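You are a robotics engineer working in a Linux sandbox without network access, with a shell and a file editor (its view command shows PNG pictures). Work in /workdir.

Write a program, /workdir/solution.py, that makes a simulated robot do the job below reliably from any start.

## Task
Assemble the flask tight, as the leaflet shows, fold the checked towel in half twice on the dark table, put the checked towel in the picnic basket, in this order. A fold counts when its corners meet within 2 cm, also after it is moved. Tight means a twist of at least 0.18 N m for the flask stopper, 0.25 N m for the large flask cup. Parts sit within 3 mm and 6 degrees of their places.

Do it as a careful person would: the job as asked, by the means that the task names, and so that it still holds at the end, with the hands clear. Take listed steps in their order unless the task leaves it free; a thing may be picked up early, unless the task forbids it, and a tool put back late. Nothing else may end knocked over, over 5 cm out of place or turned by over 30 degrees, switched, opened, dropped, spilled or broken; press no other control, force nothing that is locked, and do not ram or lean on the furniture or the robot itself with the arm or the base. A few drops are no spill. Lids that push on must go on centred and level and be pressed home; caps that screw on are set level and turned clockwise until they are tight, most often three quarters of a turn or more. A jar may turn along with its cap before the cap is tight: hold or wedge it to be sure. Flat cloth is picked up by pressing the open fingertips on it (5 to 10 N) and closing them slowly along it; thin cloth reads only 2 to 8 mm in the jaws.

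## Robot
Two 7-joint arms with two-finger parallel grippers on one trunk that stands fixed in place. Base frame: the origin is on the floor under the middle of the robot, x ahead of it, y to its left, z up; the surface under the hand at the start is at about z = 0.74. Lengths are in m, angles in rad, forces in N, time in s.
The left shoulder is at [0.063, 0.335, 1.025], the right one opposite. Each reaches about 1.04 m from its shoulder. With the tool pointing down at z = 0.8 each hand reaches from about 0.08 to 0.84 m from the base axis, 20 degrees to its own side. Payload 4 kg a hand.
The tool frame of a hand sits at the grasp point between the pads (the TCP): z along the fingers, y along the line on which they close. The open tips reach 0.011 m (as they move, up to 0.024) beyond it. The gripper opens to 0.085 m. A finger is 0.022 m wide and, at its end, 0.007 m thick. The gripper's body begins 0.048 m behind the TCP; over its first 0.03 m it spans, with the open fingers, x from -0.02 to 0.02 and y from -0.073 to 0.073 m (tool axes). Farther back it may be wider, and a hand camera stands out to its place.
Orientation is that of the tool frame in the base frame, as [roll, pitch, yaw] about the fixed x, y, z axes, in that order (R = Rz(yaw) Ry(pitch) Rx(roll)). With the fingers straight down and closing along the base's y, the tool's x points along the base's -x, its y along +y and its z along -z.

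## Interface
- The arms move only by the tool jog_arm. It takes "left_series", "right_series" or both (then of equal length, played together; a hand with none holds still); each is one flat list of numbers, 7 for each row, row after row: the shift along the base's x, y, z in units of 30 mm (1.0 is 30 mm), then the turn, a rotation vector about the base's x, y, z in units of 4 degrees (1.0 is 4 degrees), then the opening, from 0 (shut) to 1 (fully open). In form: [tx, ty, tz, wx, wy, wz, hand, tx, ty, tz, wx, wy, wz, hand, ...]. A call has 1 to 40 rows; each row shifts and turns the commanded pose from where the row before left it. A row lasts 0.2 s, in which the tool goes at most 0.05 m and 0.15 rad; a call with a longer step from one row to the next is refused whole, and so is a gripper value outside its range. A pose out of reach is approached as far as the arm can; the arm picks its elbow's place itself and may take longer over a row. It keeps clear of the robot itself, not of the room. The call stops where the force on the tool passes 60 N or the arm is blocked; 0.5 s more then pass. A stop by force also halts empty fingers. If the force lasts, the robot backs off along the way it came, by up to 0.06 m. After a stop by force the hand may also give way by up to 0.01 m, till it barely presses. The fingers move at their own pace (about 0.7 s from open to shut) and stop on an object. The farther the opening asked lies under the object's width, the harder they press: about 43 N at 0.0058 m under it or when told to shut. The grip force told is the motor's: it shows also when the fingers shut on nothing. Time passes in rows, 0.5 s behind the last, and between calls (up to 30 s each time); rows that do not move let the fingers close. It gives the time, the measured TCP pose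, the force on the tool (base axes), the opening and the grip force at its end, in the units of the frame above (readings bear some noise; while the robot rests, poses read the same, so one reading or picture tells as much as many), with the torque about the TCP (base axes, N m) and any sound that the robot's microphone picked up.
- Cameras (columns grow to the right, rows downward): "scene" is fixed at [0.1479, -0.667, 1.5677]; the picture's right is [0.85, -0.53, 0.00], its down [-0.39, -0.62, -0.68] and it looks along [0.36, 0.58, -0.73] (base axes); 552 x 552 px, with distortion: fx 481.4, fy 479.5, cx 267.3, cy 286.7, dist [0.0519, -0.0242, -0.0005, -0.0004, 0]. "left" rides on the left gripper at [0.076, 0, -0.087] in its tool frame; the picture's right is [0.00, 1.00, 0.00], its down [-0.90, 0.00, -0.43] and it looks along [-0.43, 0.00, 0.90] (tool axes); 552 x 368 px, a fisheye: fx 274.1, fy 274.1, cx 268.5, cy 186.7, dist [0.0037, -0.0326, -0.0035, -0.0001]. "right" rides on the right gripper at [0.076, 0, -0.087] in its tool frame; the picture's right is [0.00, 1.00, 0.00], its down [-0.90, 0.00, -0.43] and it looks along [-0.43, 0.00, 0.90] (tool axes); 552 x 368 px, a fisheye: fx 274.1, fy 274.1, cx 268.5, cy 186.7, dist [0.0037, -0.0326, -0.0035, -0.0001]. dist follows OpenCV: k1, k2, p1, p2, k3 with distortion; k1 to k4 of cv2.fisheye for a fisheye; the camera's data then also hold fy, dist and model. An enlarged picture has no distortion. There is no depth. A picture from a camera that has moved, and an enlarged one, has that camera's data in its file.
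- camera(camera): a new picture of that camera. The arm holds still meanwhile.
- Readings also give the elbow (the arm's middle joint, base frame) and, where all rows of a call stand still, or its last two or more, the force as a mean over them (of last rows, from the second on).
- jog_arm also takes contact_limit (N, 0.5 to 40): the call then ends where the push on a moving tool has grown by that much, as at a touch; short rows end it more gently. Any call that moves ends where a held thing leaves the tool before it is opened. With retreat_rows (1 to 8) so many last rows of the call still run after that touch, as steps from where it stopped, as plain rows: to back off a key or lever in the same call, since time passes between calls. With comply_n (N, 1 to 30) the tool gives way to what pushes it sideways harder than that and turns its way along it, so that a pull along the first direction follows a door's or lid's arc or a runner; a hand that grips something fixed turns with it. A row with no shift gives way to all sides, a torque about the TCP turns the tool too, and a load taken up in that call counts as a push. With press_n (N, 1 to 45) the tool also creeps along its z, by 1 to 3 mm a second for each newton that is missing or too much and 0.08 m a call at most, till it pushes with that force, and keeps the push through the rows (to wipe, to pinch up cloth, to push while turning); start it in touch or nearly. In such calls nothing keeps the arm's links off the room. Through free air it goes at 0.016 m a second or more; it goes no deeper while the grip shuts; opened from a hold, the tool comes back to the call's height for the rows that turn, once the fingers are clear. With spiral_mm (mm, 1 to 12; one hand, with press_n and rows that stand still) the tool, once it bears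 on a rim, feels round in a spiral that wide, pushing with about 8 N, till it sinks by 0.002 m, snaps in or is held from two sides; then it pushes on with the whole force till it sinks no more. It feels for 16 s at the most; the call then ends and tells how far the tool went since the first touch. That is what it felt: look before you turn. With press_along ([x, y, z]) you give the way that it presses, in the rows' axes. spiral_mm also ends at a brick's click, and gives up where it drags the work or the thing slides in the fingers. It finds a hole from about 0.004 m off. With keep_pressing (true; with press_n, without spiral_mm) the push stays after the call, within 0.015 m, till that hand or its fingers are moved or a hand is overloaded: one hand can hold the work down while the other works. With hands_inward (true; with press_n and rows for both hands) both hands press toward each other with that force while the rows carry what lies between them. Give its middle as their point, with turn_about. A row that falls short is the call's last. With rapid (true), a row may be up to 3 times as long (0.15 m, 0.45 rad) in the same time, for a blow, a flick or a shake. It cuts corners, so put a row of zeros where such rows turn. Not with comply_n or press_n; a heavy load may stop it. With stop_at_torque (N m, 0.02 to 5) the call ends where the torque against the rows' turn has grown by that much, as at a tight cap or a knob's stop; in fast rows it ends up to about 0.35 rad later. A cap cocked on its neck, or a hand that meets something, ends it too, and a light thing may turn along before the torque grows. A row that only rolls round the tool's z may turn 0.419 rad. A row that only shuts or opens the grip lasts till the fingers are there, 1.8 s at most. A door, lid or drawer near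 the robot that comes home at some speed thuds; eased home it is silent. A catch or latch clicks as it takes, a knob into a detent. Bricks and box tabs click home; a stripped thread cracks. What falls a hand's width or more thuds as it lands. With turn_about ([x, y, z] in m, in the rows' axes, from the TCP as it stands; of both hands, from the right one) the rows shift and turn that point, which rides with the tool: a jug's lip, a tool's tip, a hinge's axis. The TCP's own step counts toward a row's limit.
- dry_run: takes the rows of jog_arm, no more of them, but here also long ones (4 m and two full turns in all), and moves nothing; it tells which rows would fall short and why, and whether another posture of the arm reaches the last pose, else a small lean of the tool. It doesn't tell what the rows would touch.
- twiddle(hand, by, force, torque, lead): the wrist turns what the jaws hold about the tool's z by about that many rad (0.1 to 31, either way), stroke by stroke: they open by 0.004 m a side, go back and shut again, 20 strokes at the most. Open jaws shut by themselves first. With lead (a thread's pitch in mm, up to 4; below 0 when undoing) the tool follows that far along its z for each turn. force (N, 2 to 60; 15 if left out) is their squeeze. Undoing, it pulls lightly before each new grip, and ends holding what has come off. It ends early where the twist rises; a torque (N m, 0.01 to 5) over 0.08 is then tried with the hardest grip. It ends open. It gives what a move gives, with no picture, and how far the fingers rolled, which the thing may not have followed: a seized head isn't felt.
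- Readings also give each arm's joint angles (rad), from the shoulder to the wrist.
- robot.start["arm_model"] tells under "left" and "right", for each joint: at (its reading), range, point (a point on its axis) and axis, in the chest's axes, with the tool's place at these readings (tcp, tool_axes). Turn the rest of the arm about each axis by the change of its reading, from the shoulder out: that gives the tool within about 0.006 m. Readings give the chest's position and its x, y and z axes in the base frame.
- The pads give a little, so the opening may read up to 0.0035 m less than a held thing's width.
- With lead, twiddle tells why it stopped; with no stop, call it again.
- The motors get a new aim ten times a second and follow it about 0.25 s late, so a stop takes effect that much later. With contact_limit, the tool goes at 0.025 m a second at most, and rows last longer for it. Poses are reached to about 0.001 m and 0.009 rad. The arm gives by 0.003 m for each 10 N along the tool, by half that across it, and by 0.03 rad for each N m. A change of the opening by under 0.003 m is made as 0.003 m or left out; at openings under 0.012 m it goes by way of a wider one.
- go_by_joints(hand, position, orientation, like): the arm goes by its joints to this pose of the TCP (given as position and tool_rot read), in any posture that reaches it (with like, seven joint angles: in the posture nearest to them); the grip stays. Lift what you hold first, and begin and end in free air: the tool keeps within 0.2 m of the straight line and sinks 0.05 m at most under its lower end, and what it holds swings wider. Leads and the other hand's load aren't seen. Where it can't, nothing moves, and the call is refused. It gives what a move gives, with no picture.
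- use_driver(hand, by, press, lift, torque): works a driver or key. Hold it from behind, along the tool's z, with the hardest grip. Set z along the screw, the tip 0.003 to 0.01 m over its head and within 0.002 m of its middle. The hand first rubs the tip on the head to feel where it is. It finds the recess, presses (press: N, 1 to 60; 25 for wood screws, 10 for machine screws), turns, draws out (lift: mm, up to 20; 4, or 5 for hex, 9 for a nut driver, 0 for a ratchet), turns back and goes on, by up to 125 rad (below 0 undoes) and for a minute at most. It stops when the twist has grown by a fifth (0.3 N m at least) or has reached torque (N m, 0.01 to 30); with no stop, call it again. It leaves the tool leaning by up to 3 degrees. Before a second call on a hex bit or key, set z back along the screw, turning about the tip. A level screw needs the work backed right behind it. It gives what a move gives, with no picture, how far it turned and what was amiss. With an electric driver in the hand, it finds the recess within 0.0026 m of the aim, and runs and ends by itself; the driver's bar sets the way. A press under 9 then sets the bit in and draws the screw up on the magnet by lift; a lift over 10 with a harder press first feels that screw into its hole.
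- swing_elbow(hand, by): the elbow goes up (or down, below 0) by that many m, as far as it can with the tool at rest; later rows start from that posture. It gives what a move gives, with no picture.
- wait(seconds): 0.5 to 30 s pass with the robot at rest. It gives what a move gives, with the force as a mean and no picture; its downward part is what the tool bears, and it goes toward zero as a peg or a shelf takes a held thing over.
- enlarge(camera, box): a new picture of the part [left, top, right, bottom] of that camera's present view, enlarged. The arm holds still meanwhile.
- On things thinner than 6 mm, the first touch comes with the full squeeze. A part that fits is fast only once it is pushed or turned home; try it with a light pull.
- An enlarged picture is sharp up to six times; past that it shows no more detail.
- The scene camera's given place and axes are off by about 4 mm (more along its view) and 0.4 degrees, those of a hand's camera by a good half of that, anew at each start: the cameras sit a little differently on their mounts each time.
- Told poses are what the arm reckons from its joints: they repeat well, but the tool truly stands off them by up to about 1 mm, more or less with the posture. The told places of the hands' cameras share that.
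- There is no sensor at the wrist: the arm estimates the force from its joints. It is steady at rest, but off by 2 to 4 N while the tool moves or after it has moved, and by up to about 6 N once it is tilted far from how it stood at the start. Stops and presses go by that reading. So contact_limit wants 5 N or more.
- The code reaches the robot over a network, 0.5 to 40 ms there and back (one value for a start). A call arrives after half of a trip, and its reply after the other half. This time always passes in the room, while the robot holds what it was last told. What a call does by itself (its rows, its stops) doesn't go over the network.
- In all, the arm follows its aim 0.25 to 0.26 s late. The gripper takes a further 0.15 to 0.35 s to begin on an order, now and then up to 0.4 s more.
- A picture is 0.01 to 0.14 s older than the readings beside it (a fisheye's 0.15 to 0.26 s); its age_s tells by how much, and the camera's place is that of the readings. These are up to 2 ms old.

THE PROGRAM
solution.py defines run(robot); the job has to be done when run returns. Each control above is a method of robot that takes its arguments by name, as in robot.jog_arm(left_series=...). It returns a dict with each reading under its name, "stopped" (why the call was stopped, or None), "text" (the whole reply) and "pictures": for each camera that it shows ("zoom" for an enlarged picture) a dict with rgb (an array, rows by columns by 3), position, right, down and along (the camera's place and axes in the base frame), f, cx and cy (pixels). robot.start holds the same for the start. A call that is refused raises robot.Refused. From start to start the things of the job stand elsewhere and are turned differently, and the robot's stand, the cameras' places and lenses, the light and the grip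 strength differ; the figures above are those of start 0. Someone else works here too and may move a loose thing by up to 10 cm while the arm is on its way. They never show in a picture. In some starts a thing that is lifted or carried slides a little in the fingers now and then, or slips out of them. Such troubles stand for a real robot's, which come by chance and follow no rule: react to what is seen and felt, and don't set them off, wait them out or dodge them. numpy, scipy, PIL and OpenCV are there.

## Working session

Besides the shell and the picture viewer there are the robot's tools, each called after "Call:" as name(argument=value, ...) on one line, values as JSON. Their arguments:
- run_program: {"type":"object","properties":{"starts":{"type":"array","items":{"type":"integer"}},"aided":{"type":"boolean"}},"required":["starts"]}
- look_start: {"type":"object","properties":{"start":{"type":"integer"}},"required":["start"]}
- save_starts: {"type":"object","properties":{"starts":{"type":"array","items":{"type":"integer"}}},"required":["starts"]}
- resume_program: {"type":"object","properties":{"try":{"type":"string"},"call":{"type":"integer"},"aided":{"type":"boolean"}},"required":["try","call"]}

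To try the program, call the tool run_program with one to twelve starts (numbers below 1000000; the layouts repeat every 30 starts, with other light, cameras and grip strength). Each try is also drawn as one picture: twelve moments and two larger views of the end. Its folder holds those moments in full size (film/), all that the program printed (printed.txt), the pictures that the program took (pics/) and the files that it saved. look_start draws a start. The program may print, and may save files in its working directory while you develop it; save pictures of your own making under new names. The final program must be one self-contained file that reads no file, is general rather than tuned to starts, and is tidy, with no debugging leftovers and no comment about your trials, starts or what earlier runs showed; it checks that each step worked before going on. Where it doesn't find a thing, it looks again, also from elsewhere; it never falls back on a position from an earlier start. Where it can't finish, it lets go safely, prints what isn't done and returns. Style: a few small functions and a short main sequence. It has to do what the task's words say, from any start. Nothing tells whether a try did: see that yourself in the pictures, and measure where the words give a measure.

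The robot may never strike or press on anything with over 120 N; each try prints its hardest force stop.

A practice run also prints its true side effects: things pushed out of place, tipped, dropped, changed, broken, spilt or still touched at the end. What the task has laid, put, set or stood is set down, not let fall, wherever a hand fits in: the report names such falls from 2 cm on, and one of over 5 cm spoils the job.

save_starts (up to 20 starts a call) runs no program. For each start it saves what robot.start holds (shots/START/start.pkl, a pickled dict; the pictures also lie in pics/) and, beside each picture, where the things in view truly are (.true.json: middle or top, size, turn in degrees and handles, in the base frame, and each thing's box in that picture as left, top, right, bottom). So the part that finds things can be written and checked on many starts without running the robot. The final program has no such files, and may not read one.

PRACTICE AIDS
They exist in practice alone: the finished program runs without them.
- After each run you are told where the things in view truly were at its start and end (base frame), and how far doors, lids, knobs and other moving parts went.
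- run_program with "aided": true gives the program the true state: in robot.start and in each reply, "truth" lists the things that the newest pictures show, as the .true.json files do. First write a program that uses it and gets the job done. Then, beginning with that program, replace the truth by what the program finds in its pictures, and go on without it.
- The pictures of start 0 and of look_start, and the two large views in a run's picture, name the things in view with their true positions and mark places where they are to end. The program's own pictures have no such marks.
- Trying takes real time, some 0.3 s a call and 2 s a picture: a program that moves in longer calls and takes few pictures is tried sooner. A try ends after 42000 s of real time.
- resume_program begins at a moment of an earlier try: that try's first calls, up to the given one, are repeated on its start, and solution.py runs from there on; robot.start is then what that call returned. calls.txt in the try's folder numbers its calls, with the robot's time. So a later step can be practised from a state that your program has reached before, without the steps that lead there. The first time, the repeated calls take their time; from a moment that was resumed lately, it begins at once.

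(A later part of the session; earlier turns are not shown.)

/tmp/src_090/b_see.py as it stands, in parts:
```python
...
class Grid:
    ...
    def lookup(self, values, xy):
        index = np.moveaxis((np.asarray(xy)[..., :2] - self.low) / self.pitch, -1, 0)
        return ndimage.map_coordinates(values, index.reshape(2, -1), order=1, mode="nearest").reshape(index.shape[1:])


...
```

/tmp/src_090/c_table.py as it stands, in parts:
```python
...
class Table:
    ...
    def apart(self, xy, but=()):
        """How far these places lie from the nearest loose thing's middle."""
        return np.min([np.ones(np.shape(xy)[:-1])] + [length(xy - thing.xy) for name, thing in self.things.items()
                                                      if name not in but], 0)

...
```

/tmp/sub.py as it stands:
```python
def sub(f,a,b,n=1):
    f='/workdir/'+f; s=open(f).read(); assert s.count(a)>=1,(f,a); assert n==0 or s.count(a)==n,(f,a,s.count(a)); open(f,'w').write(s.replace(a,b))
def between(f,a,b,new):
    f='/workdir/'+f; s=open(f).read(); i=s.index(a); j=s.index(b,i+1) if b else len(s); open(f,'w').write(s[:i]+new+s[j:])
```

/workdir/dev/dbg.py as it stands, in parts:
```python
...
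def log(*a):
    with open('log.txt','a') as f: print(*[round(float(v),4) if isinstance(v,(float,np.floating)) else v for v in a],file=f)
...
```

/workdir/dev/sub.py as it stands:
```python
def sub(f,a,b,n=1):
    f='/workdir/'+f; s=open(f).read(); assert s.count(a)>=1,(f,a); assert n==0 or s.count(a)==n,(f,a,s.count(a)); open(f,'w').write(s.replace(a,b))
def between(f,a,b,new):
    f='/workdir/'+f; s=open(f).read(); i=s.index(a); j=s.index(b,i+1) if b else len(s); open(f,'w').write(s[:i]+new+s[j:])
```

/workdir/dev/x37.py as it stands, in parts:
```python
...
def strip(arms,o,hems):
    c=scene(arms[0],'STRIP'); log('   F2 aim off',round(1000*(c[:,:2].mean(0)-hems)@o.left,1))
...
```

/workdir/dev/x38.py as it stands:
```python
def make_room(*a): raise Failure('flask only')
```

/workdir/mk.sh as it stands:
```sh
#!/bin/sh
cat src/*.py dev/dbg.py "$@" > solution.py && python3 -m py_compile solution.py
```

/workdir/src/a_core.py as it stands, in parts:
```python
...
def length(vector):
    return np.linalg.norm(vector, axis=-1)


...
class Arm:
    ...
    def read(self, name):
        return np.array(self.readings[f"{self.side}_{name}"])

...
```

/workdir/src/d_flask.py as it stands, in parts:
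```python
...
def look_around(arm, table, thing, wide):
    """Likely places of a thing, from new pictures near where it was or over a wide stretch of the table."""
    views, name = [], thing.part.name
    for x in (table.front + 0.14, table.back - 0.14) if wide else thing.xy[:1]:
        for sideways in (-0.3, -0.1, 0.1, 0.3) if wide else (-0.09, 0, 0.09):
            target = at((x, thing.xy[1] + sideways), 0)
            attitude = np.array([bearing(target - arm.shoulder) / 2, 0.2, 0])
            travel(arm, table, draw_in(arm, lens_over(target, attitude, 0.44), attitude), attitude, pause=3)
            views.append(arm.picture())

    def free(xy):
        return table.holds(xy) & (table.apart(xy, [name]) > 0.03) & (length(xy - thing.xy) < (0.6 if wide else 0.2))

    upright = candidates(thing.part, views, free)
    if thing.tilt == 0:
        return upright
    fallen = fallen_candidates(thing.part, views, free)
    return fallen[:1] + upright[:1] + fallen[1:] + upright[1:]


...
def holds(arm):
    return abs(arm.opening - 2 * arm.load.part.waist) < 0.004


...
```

```bash
cd /workdir; tail -16 runs/091_start77/log.txt | cut -c1-260; echo; tail -22 runs/091_start121/log.txt | cut -c1-260; grep -c spiral runs/091*/log.txt; grep -h "^slip" runs/091*/log.txt | sort | uniq -c | sort -rn; grep -h "!!" runs/091*/log.txt | cut -c1-140; python3 - <<'E'
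import cv2,glob,numpy as np,os
T=[]
for r in (77,121):
    Z=sorted(glob.glob('runs/091_start%d/pics/*.png'%r),key=lambda f:int(os.path.basename(f).split('_')[0])); Z=[z for z in Z if 'scene' not in z][-5:]
    T.append(np.hstack([cv2.resize(cv2.imread(z),(380,280)) for z in Z]))
cv2.imwrite('/tmp/m.png',np.vstack(T))
E
```

```text
  picked leaf infuser l t 216.3 [0.688  0.1908 0.8072] [-0.75  0.    0.  ] F [-0.1, -0.1, -0.7] T [-0.04, 0.12, 0.03] op 0.0347 21.9
   !! 220.4 ['stopped in row 13 (left hand): the held thing left the tool; the commanded pose is now the measured one']
MISHAP the left arm was stopped on its way
  mishap l t 220.4 [0.5919 0.3589 1.0124] [-0.05 -0.   -0.  ] F [1.4, 0.1, -0.7] T [-0.21, 0.33, 0.07] op 0.0176 1.7
      > heard: thud
      > stopped in row 13 (left hand): the held thing left the tool; the commanded pose is now the measured one
  mishap r t 220.4 [ 0.4201 -0.4782  1.1201] [0.  0.1 0. ] F [-1.3, -0.3, -0.3] T [0.06, -0.18, -0.04] op 0.0851 0.1
      > heard: thud
      > stopped in row 13 (left hand): the held thing left the tool; the commanded pose is now the measured one
examine leaf infuser 0.4278 [0.5779 0.5546] 3.1416 0 [(np.float32(0.27), 1.5), (np.float32(0.43), 3.1)] {'centre': [0.596, 0.364, 0.756], 'yaw': 8.0, 'tilt': 84, 'foot_top_z': [0.728, 0.783]}
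measure leaf infuser 0.05 [0.0033 0.0016] c 0.2991 u 0.4388 r 0.3353 true (array([-14.9, 192.3]), 84)
FAILED the leaf infuser lies where no hand can take it
  end l t 232.8 [0.5155 0.5235 0.8901] [0.45 0.   0.  ] F [0.2, 0.3, -0.1] T [-0.18, -0.04, 0.0] op 0.0509 0.1
      > 4.61 times; it has an f, cx and cy of its own
  end r t 232.8 [ 0.4201 -0.4781  1.1202] [0.  0.1 0. ] F [-1.6, -1.0, 0.2] T [-0.1, -0.16, 0.09] op 0.0851 0.0
      > 4.61 times; it has an f, cx and cy of its own

measure leaf infuser 0.05 [ 0.0008 -0.0004] c 1.4391 u 0.1588 r 0.0241 true (array([0.8, 0.6]), 0)
  picked leaf infuser l t 212.5 [ 0.3869 -0.0643  0.8078] [-0.9  0.   0. ] F [0.3, 0.9, 1.0] T [-0.1, 0.26, -0.1] op 0.0347 41.6
measure tea flask 0.162 [ 0.0002 -0.0004] c 2.1507 u 0.1533 r 0 true (array([ 0.1, -0.2]), 0)
slip [0. 0.]
over seat -0.0005 True
mounted leaf infuser 232.0
measure stopper seal 0.012 [ 0.0004 -0.0018] c 1.0121 u 0.1852 r 0.0102 true (array([ 0.4, -0.8]), 0)
  picked stopper seal l t 250.0 [ 0.5004 -0.1415  0.768 ] [-1.05  0.    0.  ] F [-0.4, 1.3, 0.1] T [-0.25, 0.03, -0.19] op 0.034 41.8
measure tea flask 0.17 [0.0006 0.    ] c 1.5961 u 0.112 r 0.035 true (array([ 0.9, -0.4]), 0)
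slip [-0.3 -2.7]
MISHAP the stopper seal slid in the fingers
  mishap l t 258.4 [0.416  0.2761 1.0102] [-0.15  0.    0.  ] F [1.0, 1.1, 0.7] T [-0.14, 0.14, -0.12] op 0.0337 41.8
      > 4.15 times; it has an f, cx and cy of its own
  mishap r t 258.4 [ 0.4201 -0.4784  1.1199] [0.  0.1 0. ] F [-0.7, 0.0, -1.1] T [0.11, -0.1, 0.06] op 0.0851 0.0
      > 4.15 times; it has an f, cx and cy of its own
examine stopper seal 0.456 [0.3653 0.414 ] 3.1416 0 [(np.float32(0.44), 1.6), (np.float32(0.46), 3.1)] {'centre': [0.386, 0.237, 0.746], 'yaw': -15.0, 'tilt': 0, 'foot_top_z': [0.74, 0.752]}
measure stopper seal 0.012 [0.0003 0.0012] c 0.188 u 0.385 r 0.1855 true (array([-20.5, 178.2]), 0)
FAILED the stopper seal lies where no hand can take it
  end l t 288.1 [0.2952 0.389  0.852 ] [0.3 0.  0. ] F [0.0, 1.4, 0.5] T [-0.3, 0.14, 0.1] op 0.0508 0.0
      > 4.42 times; it has an f, cx and cy of its own
  end r t 288.1 [ 0.4201 -0.4784  1.1199] [0.  0.1 0. ] F [-1.9, 0.4, -0.1] T [0.01, -0.31, 0.01] op 0.0851 0.1
      > 4.42 times; it has an f, cx and cy of its own
runs/091_start121/log.txt:0
runs/091_start141/log.txt:0
runs/091_start171/log.txt:1
runs/091_start190/log.txt:0
runs/091_start197/log.txt:0
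runs/091_start77/log.txt:0
     33 slip [0. 0.]
      5 slip [ 0.  -0.3]
      1 slip [-0.3 -2.7]
      1 slip [ 0.  -0.6]
   !! 286.2 ['stopped in row 9 (right hand): the held thing left the tool; the commanded pose is now the measured one']
   !! 78.8 ['stopped in row 15 (left hand): the held thing left the tool; the commanded pose is now the measured one']
   !! 234.3 ['stopped in row 5 (left hand): the held thing left the tool; the commanded pose is now the measured one']
   !! 219.4 ['stopped in row 9 (left hand): the held thing left the tool; the commanded pose is now the measured one']
   !! 253.1 ['stopped in row 14 (left hand): the held thing left the tool; the commanded pose is now the measured one']
   !! 255.4 ['left hand out of reach, approached as far as the arm can: row 1 (row 1: joint 6 at its end (1 is at the shoulder); short by 0.
   !! 278.4 ['stopped in row 5 (left hand): the held thing left the tool; the commanded pose is now the measured one']
   !! 220.4 ['stopped in row 13 (left hand): the held thing left the tool; the commanded pose is now the measured one']
```

View /tmp/m.png

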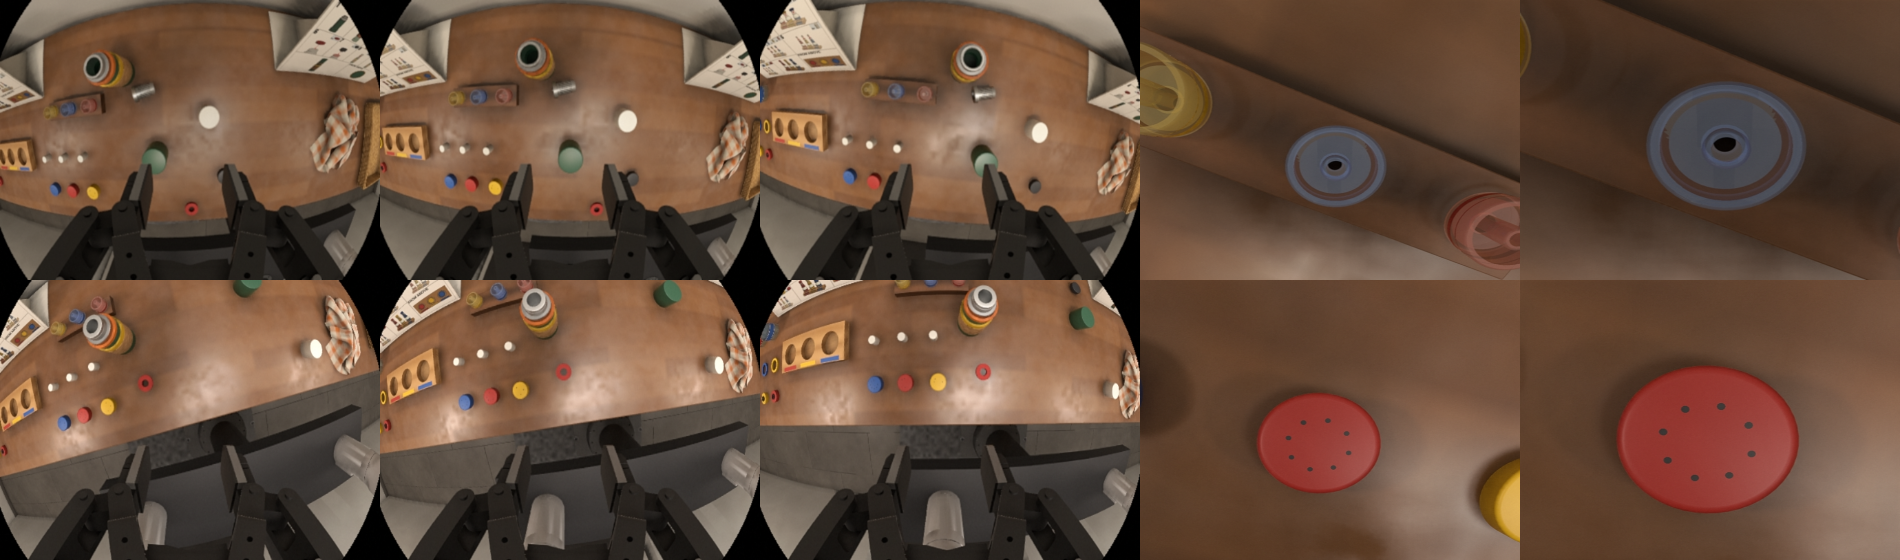

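```bash
cd /workdir; python3 - <<'E'
import sys; sys.path.insert(0,'dev')
from sub import *
sub('src/d_flask.py','''        return table.holds(xy) & (table.apart(xy, [name]) > 0.03) & (length(xy - thing.xy) < (0.6 if wide else 0.2))
''','''        was_bare = table.grid.lookup(table.to_clutter, xy) > 0.004
        return (table.holds(xy) & (table.apart(xy, [name]) > 0.03) & (was_bare | (thing.tilt == 0))
                & (length(xy - thing.xy) < (0.6 if wide else 0.2)))
''')
sub('src/d_flask.py','''    """Likely places of a thing, from new pictures near where it was or over a wide stretch of the table."""''','''    """Likely places of a thing, from new pictures near where it was or over a wide stretch of the table.
    One that was dropped is not sought where something else stood before."""''')
E
cat > /tmp/d1.py <<'E'
import glob,re,numpy as np,sys
for f in sorted(glob.glob('runs/%s*/log.txt'%sys.argv[1])):
    L=open(f).read().split('\n'); out=[]; part=None
    for i,l in enumerate(L):
        if l.startswith('zone'): break
        m=re.match(r'  picked (.*) [lr] t',l)
        if m: part=m.group(1)
        if l.startswith('MISHAP'):
            p=re.search(r'\[ ?([-\d.]+) +([-\d.]+) +([-\d.]+)',L[i+1]); e=next((x for x in L[i:i+12] if x.startswith('examine')),'')
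            c=re.search(r"'centre': \[([-\d.]+), ([-\d.]+).*'tilt': (\d+)",e)
            out.append('%s:%s'%(part and part.split()[-1][:4],' '.join(l.split()[-3:]))+(' d%d t%s'%(1000*np.hypot(float(p[1])-float(c[1]),float(p[2])-float(c[2])),c[3]) if p and c else ''))
        if l.startswith('FAILED') and 'flask only' not in l: out.append(l)
    if out: print(f[5:-8],' | '.join(out))
E
python3 /tmp/d1.py 0[7-9] | cut -c1-250; grep -l "^builder" runs/0[7-9]*/log.txt | wc -l
```

```text
074_start42 cup:get the towel
074_start46 infu:get the towel | FAILED the towel is out of reach
074_start47 FAILED the towel would not lie flat
074_start49 infu:follow both hands | infu:follow both hands | infu:follow both hands | infu:follow both hands
074_start51 band:get the towel | band:get the towel | band:get the towel | FAILED the hands were stopped on their way to the towel
074_start52 cup:get the towel
074_start59 FAILED the towel is out of reach
075_start61 flas:on its way d143 t92 | FAILED the tea flask is nowhere to be seen
075_start69 infu:the leaf infuser d55 t0
075_start77 slee:the cork sleeve d54 t0 | ring:in the fingers d75 t0 | stop:in the fingers d74 t0
075_start79 band:the grip band d96 t0 | band:out of reach | infu:on its way d73 t84
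075_start82 band:the grip band d98 t0
075_start89 flas:on its way d204 t92 | FAILED the tea flask lies where the hand cannot take it
077_start61 FAILED there is no room to turn the tea flask upright
078_start69 FAILED the tea flask is nowhere to be seen
078_start72 band:on its way d53 t0 | stop:on its way | flas:the flask stopper | FAILED the tea flask is nowhere to be seen
078_start77 stop:in the fingers d49 t0
078_start79 ring:on its way d36 t0
078_start81 stop:in the fingers d43 t0
078_start82 band:the grip band d55 t0
078_start87 band:the grip band d91 t0
078_start89 ring:on its way d21 t0 | stop:not go on d108 t0 | stop:not go on | stop:on its way | stop:on its way | stop:on its way | stop:on its way | FAILED mount kept going wrong
080_start100 stop:to the towel | stop:to the towel | stop:to the towel | FAILED time
080_start103 FAILED time
080_start106 slee:follow both hands | slee:to the towel | FAILED time
080_start109 FAILED time
080_start111 FAILED time
080_start114 band:get the towel | band:get the towel | band:get the towel | FAILED time
080_start117 FAILED time
080_start119 flas:follow both hands | flas:follow both hands | flas:get the towel | flas:get the towel | flas:get the towel | flas:get the towel | flas:follow both hands | flas:get the towel | FAILED time
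080_start93 stop:to be seen | stop:to be seen | stop:to be seen | stop:to be seen | stop:to be seen | stop:to be seen | stop:to be seen | stop:to be seen | stop:to be seen | stop:to be seen | stop:to be seen | stop:to be seen | stop:to be seen | stop
080_start94 FAILED time
080_start98 cup:get the towel | cup:get the towel | cup:to the towel
083_start121 band:in the fingers d55 t0 | band:the grip band d55 t0
083_start122 seal:on its way d20 t0
083_start135 flas:on its way d81 t0 | cup:small flask cup d65 t0
083_start149 cup:small flask cup d75 t0
088_start153 cup:small flask cup d87 t0
088_start160 cup:small flask cup d86 t0 | cup:on its way d48 t90 | cup:on its way | FAILED the large flask cup is nowhere to be seen
088_start163 slee:in the fingers d171 t0
088_start169 ring:in the fingers d41 t0
088_start171 band:in the fingers d71 t0 | ring:in the fingers d72 t0 | seal:out of reach
089_start166 None:into the basket
089_start171 None:into the basket
089_start179 None:into the basket
090_start119 flas:on its way d14 t0 | band:the grip band d86 t0
090_start141 ring:not go on d110 t0 | ring:in the fingers d79 t0 | ring:in the fingers d81 t0 | ring:in the fingers d80 t0 | ring:in the fingers d80 t0 | ring:in the fingers | FAILED mount kept going wrong
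090_start176 flas:on its way d16 t0
090_start178 band:in the fingers d124 t0
090_start190 infu:not go on d6 t0 | flas:the tea flask d1 t0 | FAILED the tea flask is nowhere to be seen
090_start197 ring:in the fingers d64 t0 | ring:in the fingers d65 t0 | seal:in the fingers d64 t0
091_start121 seal:in the fingers d49 t0 | FAILED the stopper seal lies where no hand can take it
091_start141 cup:flask was shifted d39 t0
091_start171 infu:on its way d67 t84
091_start190 flas:on its way d11 t0 | infu:on its way d52 t84
091_start197 infu:on its way d103 t180 | infu:on its way d96 t84 | infu:on its way d19 t84
091_start77 infu:on its way d6 t84 | FAILED the leaf infuser lies where no hand can take it
66
```

```bash
cd /workdir; cat > dev/strip.py <<'E'
# src/*.py without the development calls -> final.py
import ast,glob,re,sys
DEV={'log','show','st','rel','record','mark','peek','peek_scene','keep','keep_corner','keep_view','keep_stack','keep_level','keep_top','flat','strip','new_attempt','gaps','begin','pickle.dump'}
src=''.join(open(f).read() for f in sorted(glob.glob('/workdir/src/*.py'))); L=src.split('\n')
def dev(n):
    if isinstance(n,ast.Expr) and isinstance(n.value,ast.Call): return ast.unparse(n.value.func) in DEV
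    return isinstance(n,ast.Assign) and ast.unparse(n.targets[0]).startswith('V[')
for n in sorted((n for n in ast.walk(ast.parse(src)) if dev(n)),key=lambda n:(n.lineno,n.col_offset),reverse=True):
    head,tail=L[n.lineno-1][:n.col_offset],L[n.end_lineno-1][n.end_col_offset:]
    assert not tail.strip(),L[n.lineno-1]
    L[n.lineno-1:n.end_lineno]=[head.rstrip('; ')] if head.strip() else []
out='\n'.join(L); compile(out,'final','exec'); open('/workdir/final.py','w').write(out)
print(len(L),'lines; longest',max(map(len,L)),'over 125:',[i+1 for i,l in enumerate(L) if len(l)>125])
E
python3 dev/strip.py; python3 dev/names.py final.py; ./mk.sh dev/layouts.py dev/cloth.py dev/x37.py dev/x38.py
```

```text
2199 lines; longest 134 over 125: [147, 555, 593, 895, 927, 1359, 1435, 1702, 1859, 2055]
undefined []
unused [] []
```

Call:
run_program(starts=[61,72,77,79,89,119,121,122,135,160,176,178], aided=true)

```text
start 61: the program ran to its end; ended at 602 s after 307 calls; force stops 0; side effects: none; picture: runs/092_start61/film.png
truly, at the start (base frame, m): tea flask middle [0.44, 0.211, 0.821], turned 138.0 degrees; cork sleeve middle [0.559, 0.097, 0.77], turned 79.0 degrees; grip band middle [0.665, 0.183, 0.749], turned 174.0 degrees; shoulder ring middle [0.39, 0.114, 0.745], turned 108.0 degrees; leaf infuser middle [0.386, -0.065, 0.765], turned -173.0 degrees; stopper seal middle [0.5, -0.141, 0.746], turned 47.0 degrees; small flask cup middle [0.373, -0.194, 0.764], turned -40.0 degrees; flask stopper middle [0.64, -0.054, 0.751], turned 54.0 degrees; large flask cup middle [0.544, -0.048, 0.771], turned 141.0 degrees; checked towel middle [0.413, -0.38, 0.762], its own corners [[0.421, -0.325, 0.741], [0.503, -0.482, 0.748], [0.432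, -0.397, 0.789], [0.371, -0.274, 0.741]], 27% lying open; dark table top [0.53, 0.16, 0.74], turned -90.0 degrees; picnic basket top [0.5, -0.69, 0.745], turned -90.0 degrees; flask leaflet middle [0.714, -0.353, 0.883], turned -89.0 degrees; red airlock middle [0.58, 0.293, 0.778], turned -90.0 degrees; picnic basket middle [0.5, -0.69, 0.767], turned -90.0 degrees; blue airlock middle [0.58, 0.355, 0.778], turned -90.0 degrees
truly, at the end (base frame, m): tea flask middle [0.497, 0.272, 0.821], turned 129.0 degrees; cork sleeve middle [0.497, 0.272, 0.8], turned 90.0 degrees; grip band middle [0.497, 0.272, 0.839], turned 179.0 degrees; shoulder ring middle [0.497, 0.272, 0.875], turned 111.0 degrees; leaf infuser middle [0.497, 0.272, 0.885], turned -149.0 degrees; stopper seal middle [0.497, 0.271, 0.912], turned 79.0 degrees; small flask cup middle [0.497, 0.272, 0.914], turned -5.0 degrees; flask stopper middle [0.497, 0.272, 0.921], turned -26.0 degrees; large flask cup middle [0.497, 0.272, 0.911], turned -36.0 degrees; checked towel middle [0.413, -0.38, 0.762], its own corners [[0.421, -0.325, 0.741], [0.503, -0.482, 0.748], [0.432, -0.397, 0.789], [0.371, -0.274, 0.741]], 27% lying open; dark table top [0.53, 0.16, 0.74], turned -90.0 degrees; picnic basket top [0.5, -0.69, 0.745], turned -90.0 degrees
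Not done: fold the towel, put it in the basket (flask only).

start 72: the program ran to its end; ended at 695 s after 391 calls; force stops 0; side effects: none; picture: runs/092_start72/film.png
truly, at the start (base frame, m): tea flask middle [0.564, 0.301, 0.821], turned 52.0 degrees; cork sleeve middle [0.536, 0.502, 0.77], turned 9.0 degrees; grip band middle [0.666, 0.397, 0.749], turned -152.0 degrees; shoulder ring middle [0.424, 0.451, 0.745], turned -61.0 degrees; leaf infuser middle [0.556, 0.219, 0.765], turned 48.0 degrees; stopper seal middle [0.455, 0.242, 0.746], turned 55.0 degrees; small flask cup middle [0.383, 0.142, 0.764], turned -137.0 degrees; flask stopper middle [0.516, 0.382, 0.751], turned -104.0 degrees; large flask cup middle [0.477, 0.112, 0.771], turned -2.0 degrees; checked towel middle [0.414, -0.094, 0.763], its own corners [[0.407, -0.053, 0.741], [0.509, -0.171, 0.785], [0.422, -0.101, 0.806], [0.326, 0.011, 0.741]], 25% lying open; dark table top [0.53, 0.46, 0.74], turned -90.0 degrees; picnic basket top [0.495, -0.382, 0.745], turned -83.0 degrees; flask leaflet middle [0.701, 0.002, 0.883], turned -90.0 degrees; picnic basket middle [0.495, -0.382, 0.767], turned -83.0 degrees; red airlock middle [0.58, 0.593, 0.778], turned -90.0 degrees
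truly, at the end (base frame, m): tea flask middle [0.375, 0.572, 0.821], turned 45.0 degrees; cork sleeve middle [0.375, 0.572, 0.8], turned 24.0 degrees; grip band middle [0.375, 0.571, 0.839], turned 174.0 degrees; shoulder ring middle [0.375, 0.572, 0.875], turned -63.0 degrees; small flask cup middle [0.375, 0.572, 0.914], turned -97.0 degrees; large flask cup middle [0.375, 0.572, 0.911], turned -148.0 degrees; checked towel middle [0.414, -0.094, 0.763], its own corners [[0.407, -0.053, 0.741], [0.509, -0.171, 0.785], [0.422, -0.101, 0.806], [0.326, 0.011, 0.741]], 25% lying open; dark table top [0.53, 0.46, 0.74], turned -90.0 degrees; picnic basket top [0.495, -0.382, 0.745], turned -83.0 degrees
the cork sleeve slid in the fingers; trying again
the fingers missed the grip band; trying again
the left arm was stopped on its way; trying again
the left arm was stopped on its way; trying again
Not done: fold the towel, put it in the basket (flask only).

start 77: the program ran to its end; ended at 585 s after 299 calls; force stops 0; side effects: none; picture: runs/092_start77/film.png
truly, at the start (base frame, m): tea flask middle [0.514, -0.006, 0.821], turned -78.0 degrees; cork sleeve middle [0.386, 0.451, 0.77], turned 150.0 degrees; grip band middle [0.595, 0.31, 0.749], turned -57.0 degrees; shoulder ring middle [0.531, 0.112, 0.745], turned 73.0 degrees; leaf infuser middle [0.687, 0.191, 0.765], turned -102.0 degrees; stopper seal middle [0.313, 0.267, 0.746], turned 115.0 degrees; small flask cup middle [0.537, 0.222, 0.764], turned 0.0 degrees; flask stopper middle [0.399, 0.183, 0.751], turned -17.0 degrees; large flask cup middle [0.458, 0.346, 0.771], turned 149.0 degrees; checked towel middle [0.487, -0.207, 0.764], its own corners [[0.494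, -0.179, 0.741], [0.558, -0.321, 0.745], [0.483, -0.218, 0.814], [0.444, -0.081, 0.741]], 26% lying open; dark table top [0.53, 0.36, 0.74], turned -90.0 degrees; picnic basket top [0.441, -0.488, 0.745], turned -86.0 degrees; flask leaflet middle [0.713, -0.164, 0.883], turned -89.0 degrees
truly, at the end (base frame, m): tea flask middle [0.646, 0.422, 0.821], turned -45.0 degrees; cork sleeve middle [0.646, 0.422, 0.8], turned 102.0 degrees; grip band middle [0.646, 0.422, 0.839], turned 13.0 degrees; shoulder ring middle [0.646, 0.422, 0.875], turned 98.0 degrees; leaf infuser middle [0.646, 0.422, 0.885], turned -59.0 degrees; stopper seal middle [0.646, 0.422, 0.912], turned 132.0 degrees; small flask cup middle [0.646, 0.421, 0.914], turned 10.0 degrees; flask stopper middle [0.646, 0.422, 0.921], turned 3.0 degrees; large flask cup middle [0.646, 0.422, 0.911], turned -37.0 degrees; checked towel middle [0.487, -0.207, 0.764], its own corners [[0.494, -0.179, 0.741], [0.558, -0.321, 0.745], [0.483, -0.218, 0.814], [0.444, -0.081, 0.741]], 26% lying open; dark table top [0.53, 0.36, 0.74], turned -90.0 degrees; picnic basket top [0.441, -0.488, 0.745], turned -86.0 degrees
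Not done: fold the towel, put it in the basket (flask only).

start 79: the program ran to its end; ended at 558 s after 297 calls; force stops 0; side effects: none; picture: runs/092_start79/film.png
truly, at the start (base frame, m): tea flask middle [0.487, 0.413, 0.821], turned 30.0 degrees; cork sleeve middle [0.514, 0.315, 0.77], turned 24.0 degrees; grip band middle [0.643, 0.377, 0.749], turned -122.0 degrees; shoulder ring middle [0.668, 0.251, 0.745], turned -30.0 degrees; leaf infuser middle [0.31, 0.01, 0.765], turned 172.0 degrees; stopper seal middle [0.508, 0.104, 0.746], turned 13.0 degrees; small flask cup middle [0.532, 0.03, 0.764], turned 139.0 degrees; flask stopper middle [0.343, 0.18, 0.751], turned -2.0 degrees; large flask cup middle [0.477, 0.2, 0.771], turned 90.0 degrees; checked towel middle [0.45, -0.216, 0.763], its own corners [[0.463, -0.171, 0.741], [0.532, -0.266, 0.775], [0.451, -0.222, 0.798], [0.401, -0.108, 0.741]], 24% lying open; dark table top [0.53, 0.36, 0.74], turned -90.0 degrees; picnic basket top [0.537, -0.42, 0.745], turned -86.0 degrees; flask leaflet middle [0.662, -0.059, 0.883], turned -90.0 degrees; red airlock middle [0.58, 0.493, 0.778], turned -90.0 degrees
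truly, at the end (base frame, m): tea flask middle [0.497, 0.421, 0.821], turned 20.0 degrees; cork sleeve middle [0.497, 0.421, 0.8], turned 65.0 degrees; grip band middle [0.497, 0.421, 0.839], turned -114.0 degrees; shoulder ring middle [0.496, 0.421, 0.875], turned -65.0 degrees; small flask cup middle [0.497, 0.42, 0.914], turned -47.0 degrees; large flask cup middle [0.497, 0.421, 0.911], turned -41.0 degrees; checked towel middle [0.45, -0.216, 0.763], its own corners [[0.463, -0.171, 0.741], [0.532, -0.266, 0.775], [0.451, -0.222, 0.798], [0.401, -0.108, 0.741]], 24% lying open; dark table top [0.53, 0.36, 0.74], turned -90.0 degrees; picnic basket top [0.537, -0.42, 0.745], turned -86.0 degrees
Not done: fold the towel, put it in the basket (flask only).

start 89: the program ran to its end; ended at 670 s after 336 calls; force stops 0; side effects: none; picture: runs/092_start89/film.png
truly, at the start (base frame, m): tea flask middle [0.539, -0.053, 0.821], turned -166.0 degrees; cork sleeve middle [0.582, 0.069, 0.77], turned -106.0 degrees; grip band middle [0.282, 0.222, 0.749], turned 81.0 degrees; shoulder ring middle [0.572, 0.21, 0.745], turned -8.0 degrees; leaf infuser middle [0.48, 0.101, 0.765], turned 62.0 degrees; stopper seal middle [0.489, -0.178, 0.746], turned 41.0 degrees; small flask cup middle [0.339, -0.15, 0.764], turned 10.0 degrees; flask stopper middle [0.653, 0.144, 0.751], turned -77.0 degrees; large flask cup middle [0.403, 0.09, 0.771], turned 106.0 degrees; checked towel middle [0.39, -0.349, 0.763], its own corners [[0.41, -0.282, 0.741], [0.461, -0.457, 0.741], [0.375, -0.369, 0.815], [0.358, -0.236, 0.741]], 26% lying open; dark table top [0.48, 0.21, 0.74], turned -90.0 degrees; picnic basket top [0.426, -0.602, 0.745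], turned -90.0 degrees; flask leaflet middle [0.664, -0.315, 0.883], turned -90.0 degrees; picnic basket middle [0.426, -0.602, 0.767], turned -90.0 degrees
truly, at the end (base frame, m): tea flask middle [0.446, 0.3, 0.821], turned -174.0 degrees; cork sleeve middle [0.447, 0.301, 0.8], turned -90.0 degrees; grip band middle [0.447, 0.301, 0.839], turned 123.0 degrees; shoulder ring middle [0.447, 0.3, 0.875], turned -18.0 degrees; leaf infuser middle [0.446, 0.301, 0.885], turned 61.0 degrees; stopper seal middle [0.446, 0.3, 0.912], turned 85.0 degrees; small flask cup middle [0.446, 0.3, 0.914], turned 55.0 degrees; flask stopper middle [0.446, 0.301, 0.921], turned -41.0 degrees; large flask cup middle [0.446, 0.301, 0.911], turned -64.0 degrees; checked towel middle [0.39, -0.349, 0.763], its own corners [[0.41, -0.282, 0.741], [0.461, -0.457, 0.741], [0.375, -0.369, 0.815], [0.358, -0.236, 0.741]], 26% lying open; dark table top [0.48, 0.21, 0.74], turned -90.0 degrees; picnic basket top [0.426, -0.602, 0.745], turned -90.0 degrees
the left arm was stopped on its way; trying again
Not done: fold the towel, put it in the basket (flask only).

start 119: the program ran to its end; ended at 887 s after 448 calls; force stops 0; side effects: none; picture: runs/092_start119/film.png
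truly, at the start (base frame, m): tea flask middle [0.539, -0.053, 0.821], turned -166.0 degrees; cork sleeve middle [0.582, 0.069, 0.77], turned -106.0 degrees; grip band middle [0.282, 0.222, 0.749], turned 81.0 degrees; shoulder ring middle [0.572, 0.21, 0.745], turned -8.0 degrees; leaf infuser middle [0.48, 0.101, 0.765], turned 62.0 degrees; stopper seal middle [0.489, -0.178, 0.746], turned 41.0 degrees; small flask cup middle [0.339, -0.15, 0.764], turned 10.0 degrees; flask stopper middle [0.653, 0.144, 0.751], turned -77.0 degrees; large flask cup middle [0.403, 0.09, 0.771], turned 106.0 degrees; checked towel middle [0.39, -0.349, 0.763], its own corners [[0.41, -0.282, 0.741], [0.461, -0.457, 0.741], [0.375, -0.369, 0.815], [0.358, -0.236, 0.741]], 26% lying open; dark table top [0.48, 0.21, 0.74], turned -90.0 degrees; picnic basket top [0.426, -0.602, 0.745], turned -90.0 degrees; flask leaflet middle [0.664, -0.315, 0.883], turned -90.0 degrees; picnic basket middle [0.426, -0.602, 0.767], turned -90.0 degrees
truly, at the end (base frame, m): tea flask middle [0.454, 0.298, 0.821], turned 134.0 degrees; cork sleeve middle [0.455, 0.299, 0.8], turned -98.0 degrees; grip band middle [0.455, 0.299, 0.839], turned -1.0 degrees; shoulder ring middle [0.454, 0.298, 0.875], turned -78.0 degrees; stopper seal middle [0.454, 0.298, 0.912], turned 8.0 degrees; small flask cup middle [0.455, 0.298, 0.914], turned -58.0 degrees; flask stopper middle [0.454, 0.298, 0.921], turned 10.0 degrees; large flask cup middle [0.454, 0.298, 0.911], turned -116.0 degrees; checked towel middle [0.39, -0.349, 0.763], its own corners [[0.41, -0.282, 0.741], [0.461, -0.457, 0.741], [0.375, -0.369, 0.815], [0.358, -0.236, 0.741]], 26% lying open; dark table top [0.48, 0.21, 0.74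], turned -90.0 degrees; picnic basket top [0.426, -0.602, 0.745], turned -90.0 degrees
the left arm was stopped on its way; trying again
the fingers missed the flask stopper; trying again
the left arm was stopped on its way; trying again
Not done: fold the towel, put it in the basket (flask only).

start 121: the program ran to its end; ended at 753 s after 400 calls; force stops 0; side effects: none; picture: runs/092_start121/film.png
truly, at the start (base frame, m): tea flask middle [0.44, 0.211, 0.821], turned 138.0 degrees; cork sleeve middle [0.559, 0.097, 0.77], turned 79.0 degrees; grip band middle [0.665, 0.183, 0.749], turned 174.0 degrees; shoulder ring middle [0.39, 0.114, 0.745], turned 108.0 degrees; leaf infuser middle [0.386, -0.065, 0.765], turned -173.0 degrees; stopper seal middle [0.5, -0.141, 0.746], turned 47.0 degrees; small flask cup middle [0.373, -0.194, 0.764], turned -40.0 degrees; flask stopper middle [0.64, -0.054, 0.751], turned 54.0 degrees; large flask cup middle [0.544, -0.048, 0.771], turned 141.0 degrees; checked towel middle [0.413, -0.38, 0.762], its own corners [[0.421, -0.325, 0.741], [0.503, -0.482, 0.748], [0.432, -0.397, 0.789], [0.371, -0.274, 0.741]], 27% lying open; dark table top [0.53, 0.16, 0.74], turned -90.0 degrees; picnic basket top [0.5, -0.69, 0.745], turned -90.0 degrees; flask leaflet middle [0.714, -0.353, 0.883], turned -89.0 degrees
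truly, at the end (base frame, m): tea flask middle [0.497, 0.27, 0.821], turned 109.0 degrees; cork sleeve middle [0.497, 0.27, 0.8], turned 104.0 degrees; grip band middle [0.497, 0.269, 0.839], turned -180.0 degrees; shoulder ring middle [0.497, 0.27, 0.875], turned 100.0 degrees; leaf infuser middle [0.497, 0.27, 0.885], turned -169.0 degrees; stopper seal middle [0.497, 0.27, 0.912], turned 59.0 degrees; small flask cup middle [0.496, 0.27, 0.914], turned -18.0 degrees; flask stopper middle [0.497, 0.27, 0.921], turned -50.0 degrees; large flask cup middle [0.497, 0.27, 0.911], turned -48.0 degrees; checked towel middle [0.413, -0.38, 0.762], its own corners [[0.421, -0.325, 0.741], [0.503, -0.482, 0.748], [0.432, -0.397, 0.789], [0.371, -0.274, 0.741]], 27% lying open; dark table top [0.53, 0.16, 0.74], turned -90.0 degrees; picnic basket top [0.5, -0.69, 0.745], turned -90.0 degrees
the fingers missed the cork sleeve; trying again
the shoulder ring slid in the fingers; trying again
the shoulder ring slid in the fingers; trying again
Not done: fold the towel, put it in the basket (flask only).

start 122: the program ran to its end; ended at 650 s after 355 calls; force stops 0; side effects: none; picture: runs/092_start122/film.png
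truly, at the start (base frame, m): tea flask middle [0.514, 0.281, 0.821], turned 170.0 degrees; cork sleeve middle [0.651, 0.192, 0.77], turned -117.0 degrees; grip band middle [0.392, 0.292, 0.749], turned -10.0 degrees; shoulder ring middle [0.513, 0.378, 0.745], turned 99.0 degrees; leaf infuser middle [0.707, 0.432, 0.765], turned 135.0 degrees; stopper seal middle [0.559, 0.093, 0.746], turned -3.0 degrees; small flask cup middle [0.542, 0.171, 0.764], turned -117.0 degrees; flask stopper middle [0.611, 0.275, 0.751], turned -125.0 degrees; large flask cup middle [0.635, 0.383, 0.771], turned -4.0 degrees; checked towel middle [0.547, -0.132, 0.762], its own corners [[0.534, -0.098, 0.741], [0.655, -0.196, 0.772], [0.568, -0.145, 0.798], [0.458, -0.041, 0.741]], 23% lying open; dark table top [0.58, 0.41, 0.74], turned -90.0 degrees; picnic basket top [0.512, -0.433, 0.745], turned -93.0 degrees; flask leaflet middle [0.757, -0.14, 0.883], turned -89.0 degrees
truly, at the end (base frame, m): tea flask middle [0.511, 0.273, 0.821], turned 144.0 degrees; cork sleeve middle [0.512, 0.273, 0.8], turned -118.0 degrees; grip band middle [0.512, 0.273, 0.839], turned -147.0 degrees; shoulder ring middle [0.511, 0.273, 0.875], turned 30.0 degrees; small flask cup middle [0.511, 0.273, 0.914], turned -126.0 degrees; large flask cup middle [0.511, 0.273, 0.911], turned 131.0 degrees; checked towel middle [0.547, -0.132, 0.762], its own corners [[0.534, -0.098, 0.741], [0.655, -0.196, 0.772], [0.568, -0.145, 0.798], [0.458, -0.041, 0.741]], 23% lying open; dark table top [0.58, 0.41, 0.74], turned -90.0 degrees; picnic basket top [0.512, -0.433, 0.745], turned -93.0 degrees
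the left arm was stopped on its way; trying again
the large flask cup slid in the fingers; trying again
Not done: fold the towel, put it in the basket (flask only).

start 135: the program ran to its end; ended at 642 s after 350 calls; force stops 0; side effects: none; picture: runs/092_start135/film.png
truly, at the start (base frame, m): tea flask middle [0.64, 0.106, 0.821], turned 16.0 degrees; cork sleeve middle [0.655, 0.365, 0.77], turned -96.0 degrees; grip band middle [0.434, 0.069, 0.749], turned -135.0 degrees; shoulder ring middle [0.658, 0.235, 0.745], turned 38.0 degrees; leaf infuser middle [0.757, 0.337, 0.765], turned -141.0 degrees; stopper seal middle [0.429, 0.299, 0.746], turned 125.0 degrees; small flask cup middle [0.819, 0.179, 0.764], turned -174.0 degrees; flask stopper middle [0.399, 0.197, 0.751], turned -72.0 degrees; large flask cup middle [0.548, 0.032, 0.771], turned 21.0 degrees; checked towel middle [0.505, -0.215, 0.765], its own corners [[0.504, -0.18, 0.741], [0.584, -0.319, 0.76], [0.504, -0.223, 0.79], [0.46, -0.096, 0.741]], 25% lying open; dark table top [0.63, 0.36, 0.74], turned -90.0 degrees; picnic basket top [0.575, -0.497, 0.745], turned -91.0 degrees
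truly, at the end (base frame, m): tea flask middle [0.534, 0.244, 0.821], turned 23.0 degrees; cork sleeve middle [0.535, 0.245, 0.8], turned -112.0 degrees; grip band middle [0.534, 0.245, 0.839], turned -113.0 degrees; shoulder ring middle [0.535, 0.244, 0.875], turned -18.0 degrees; leaf infuser middle [0.534, 0.244, 0.885], turned -152.0 degrees; stopper seal middle [0.534, 0.244, 0.912], turned 77.0 degrees; small flask cup middle [0.535, 0.245, 0.914], turned 153.0 degrees; flask stopper middle [0.534, 0.244, 0.921], turned -56.0 degrees; large flask cup middle [0.534, 0.244, 0.911], turned -145.0 degrees; checked towel middle [0.505, -0.215, 0.765], its own corners [[0.504, -0.18, 0.741], [0.584, -0.319, 0.76], [0.504, -0.223, 0.79], [0.46, -0.096, 0.741]], 25% lying open; dark table top [0.63, 0.36, 0.74], turned -90.0 degrees; picnic basket top [0.575, -0.497, 0.745], turned -91.0 degrees
the fingers missed the shoulder ring; trying again
the left arm was stopped on its way; trying again
Not done: fold the towel, put it in the basket (flask only).

start 160: the program ran to its end; ended at 554 s after 296 calls; force stops 0; side effects: none; picture: runs/092_start160/film.png
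truly, at the start (base frame, m): tea flask middle [0.381, 0.576, 0.821], turned -138.0 degrees; cork sleeve middle [0.571, 0.578, 0.77], turned -44.0 degrees; grip band middle [0.655, 0.423, 0.749], turned 121.0 degrees; shoulder ring middle [0.45, 0.469, 0.745], turned -96.0 degrees; leaf infuser middle [0.7, 0.544, 0.765], turned -175.0 degrees; stopper seal middle [0.468, 0.6, 0.746], turned 11.0 degrees; small flask cup middle [0.573, 0.494, 0.764], turned 87.0 degrees; flask stopper middle [0.57, 0.21, 0.751], turned 7.0 degrees; large flask cup middle [0.375, 0.381, 0.771], turned 101.0 degrees; checked towel middle [0.473, 0.101, 0.763], its own corners [[0.474, 0.151, 0.741], [0.536, 0.076, 0.778], [0.483, 0.091, 0.795], [0.385, 0.195, 0.741]], 24% lying open; dark table top [0.58, 0.61, 0.74], turned -90.0 degrees; picnic basket top [0.609, -0.241, 0.745], turned -87.0 degrees; red airlock middle [0.63, 0.743, 0.778], turned -90.0 degrees; flask leaflet middle [0.704, 0.102, 0.883], turned -92.0 degrees; yellow vented lid middle [0.415, 0.79, 0.75], turned -90.0 degrees; airlock bell middle [0.51, 0.8, 0.755], turned -90.0 degrees
truly, at the end (base frame, m): tea flask middle [0.494, 0.346, 0.821], turned 163.0 degrees; cork sleeve middle [0.495, 0.346, 0.8], turned -96.0 degrees; grip band middle [0.494, 0.345, 0.839], turned 96.0 degrees; shoulder ring middle [0.494, 0.346, 0.875], turned -137.0 degrees; stopper seal middle [0.495, 0.346, 0.912], turned -60.0 degrees; small flask cup middle [0.494, 0.346, 0.914], turned 56.0 degrees; flask stopper middle [0.494, 0.346, 0.921], turned 119.0 degrees; large flask cup middle [0.494, 0.346, 0.911], turned -145.0 degrees; checked towel middle [0.473, 0.101, 0.763], its own corners [[0.474, 0.151, 0.741], [0.536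, 0.076, 0.778], [0.483, 0.091, 0.795], [0.385, 0.195, 0.741]], 24% lying open; dark table top [0.58, 0.61, 0.74], turned -90.0 degrees; picnic basket top [0.609, -0.241, 0.745], turned -87.0 degrees
Not done: fold the towel, put it in the basket (flask only).

start 176: the program ran to its end; ended at 660 s after 355 calls; force stops 0; side effects: none; picture: runs/092_start176/film.png
truly, at the start (base frame, m): tea flask middle [0.461, 0.269, 0.821], turned 115.0 degrees; cork sleeve middle [0.442, 0.45, 0.77], turned -89.0 degrees; grip band middle [0.332, 0.224, 0.749], turned -79.0 degrees; shoulder ring middle [0.39, 0.115, 0.745], turned 1.0 degrees; leaf infuser middle [0.645, 0.2, 0.765], turned -49.0 degrees; stopper seal middle [0.326, 0.305, 0.746], turned 103.0 degrees; small flask cup middle [0.469, 0.082, 0.764], turned -76.0 degrees; flask stopper middle [0.548, 0.391, 0.751], turned 61.0 degrees; large flask cup middle [0.494, -0.007, 0.771], turned 45.0 degrees; checked towel middle [0.417, -0.208, 0.764], its own corners [[0.431, -0.15, 0.741], [0.496, -0.247, 0.781], [0.418, -0.214, 0.796], [0.35, -0.109, 0.741]], 26% lying open; dark table top [0.53, 0.36, 0.74], turned -90.0 degrees; picnic basket top [0.439, -0.52, 0.745], turned -92.0 degrees; flask leaflet middle [0.706, -0.136, 0.883], turned -89.0 degrees; red airlock middle [0.58, 0.493, 0.778], turned -90.0 degrees; blue airlock middle [0.58, 0.555, 0.778], turned -90.0 degrees; airlock bell middle [0.46, 0.55, 0.755], turned -90.0 degrees
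truly, at the end (base frame, m): tea flask middle [0.476, 0.288, 0.821], turned 79.0 degrees; cork sleeve middle [0.475, 0.289, 0.8], turned -113.0 degrees; grip band middle [0.475, 0.289, 0.839], turned -43.0 degrees; shoulder ring middle [0.476, 0.288, 0.875], turned -10.0 degrees; leaf infuser middle [0.476, 0.289, 0.885], turned -89.0 degrees; stopper seal middle [0.476, 0.289, 0.912], turned 19.0 degrees; small flask cup middle [0.476, 0.288, 0.914], turned -53.0 degrees; flask stopper middle [0.476, 0.288, 0.921], turned -17.0 degrees; large flask cup middle [0.476, 0.288, 0.911], turned -144.0 degrees; checked towel middle [0.417, -0.208, 0.764], its own corners [[0.431, -0.15, 0.741], [0.496, -0.247, 0.781], [0.418, -0.214, 0.796], [0.35, -0.109, 0.741]], 26% lying open; dark table top [0.53, 0.36, 0.74], turned -90.0 degrees; picnic basket top [0.439, -0.52, 0.745], turned -92.0 degrees
the flask stopper slid in the fingers; trying again
the fingers missed the small flask cup; trying again
Not done: fold the towel, put it in the basket (flask only).

start 178: the program ran to its end; ended at 724 s after 404 calls; force stops 0; side effects: none; picture: runs/092_start178/film.png
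truly, at the start (base frame, m): tea flask middle [0.448, 0.072, 0.821], turned 151.0 degrees; cork sleeve middle [0.508, 0.412, 0.77], turned 4.0 degrees; grip band middle [0.629, -0.074, 0.749], turned 112.0 degrees; shoulder ring middle [0.67, 0.099, 0.745], turned 2.0 degrees; leaf infuser middle [0.575, 0.201, 0.765], turned 7.0 degrees; stopper seal middle [0.671, 0.318, 0.746], turned 19.0 degrees; small flask cup middle [0.434, 0.208, 0.764], turned 115.0 degrees; flask stopper middle [0.53, 0.103, 0.751], turned 58.0 degrees; large flask cup middle [0.385, 0.358, 0.771], turned -26.0 degrees; checked towel middle [0.476, -0.269, 0.761], its own corners [[0.486, -0.219, 0.741], [0.554, -0.373, 0.749], [0.485, -0.288, 0.79], [0.438, -0.16, 0.741]], 25% lying open; dark table top [0.58, 0.31, 0.74], turned -90.0 degrees; picnic basket top [0.541, -0.544, 0.745], turned -100.0 degrees; flask leaflet middle [0.766, -0.175, 0.883], turned -89.0 degrees
truly, at the end (base frame, m): tea flask middle [0.515, 0.297, 0.821], turned 135.0 degrees; cork sleeve middle [0.515, 0.298, 0.8], turned -87.0 degrees; grip band middle [0.515, 0.298, 0.839], turned -63.0 degrees; shoulder ring middle [0.515, 0.298, 0.875], turned -127.0 degrees; leaf infuser middle [0.514, 0.297, 0.885], turned 169.0 degrees; stopper seal middle [0.514, 0.297, 0.912], turned 162.0 degrees; small flask cup middle [0.515, 0.297, 0.914], turned 145.0 degrees; flask stopper middle [0.515, 0.297, 0.921], turned 32.0 degrees; large flask cup middle [0.515, 0.297, 0.911], turned 76.0 degrees; checked towel middle [0.476, -0.269, 0.761], its own corners [[0.486, -0.219, 0.741], [0.554, -0.373, 0.749], [0.485, -0.288, 0.79], [0.438, -0.16, 0.741]], 25% lying open; dark table top [0.58, 0.31, 0.74], turned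 -90.0 degrees; picnic basket top [0.541, -0.544, 0.745], turned -100.0 degrees
the cork sleeve slid in the fingers; trying again
the grip band slid in the fingers; trying again
the grip band slid in the fingers; trying again
the shoulder ring slid in the fingers; trying again
Not done: fold the towel, put it in the basket (flask only).
```

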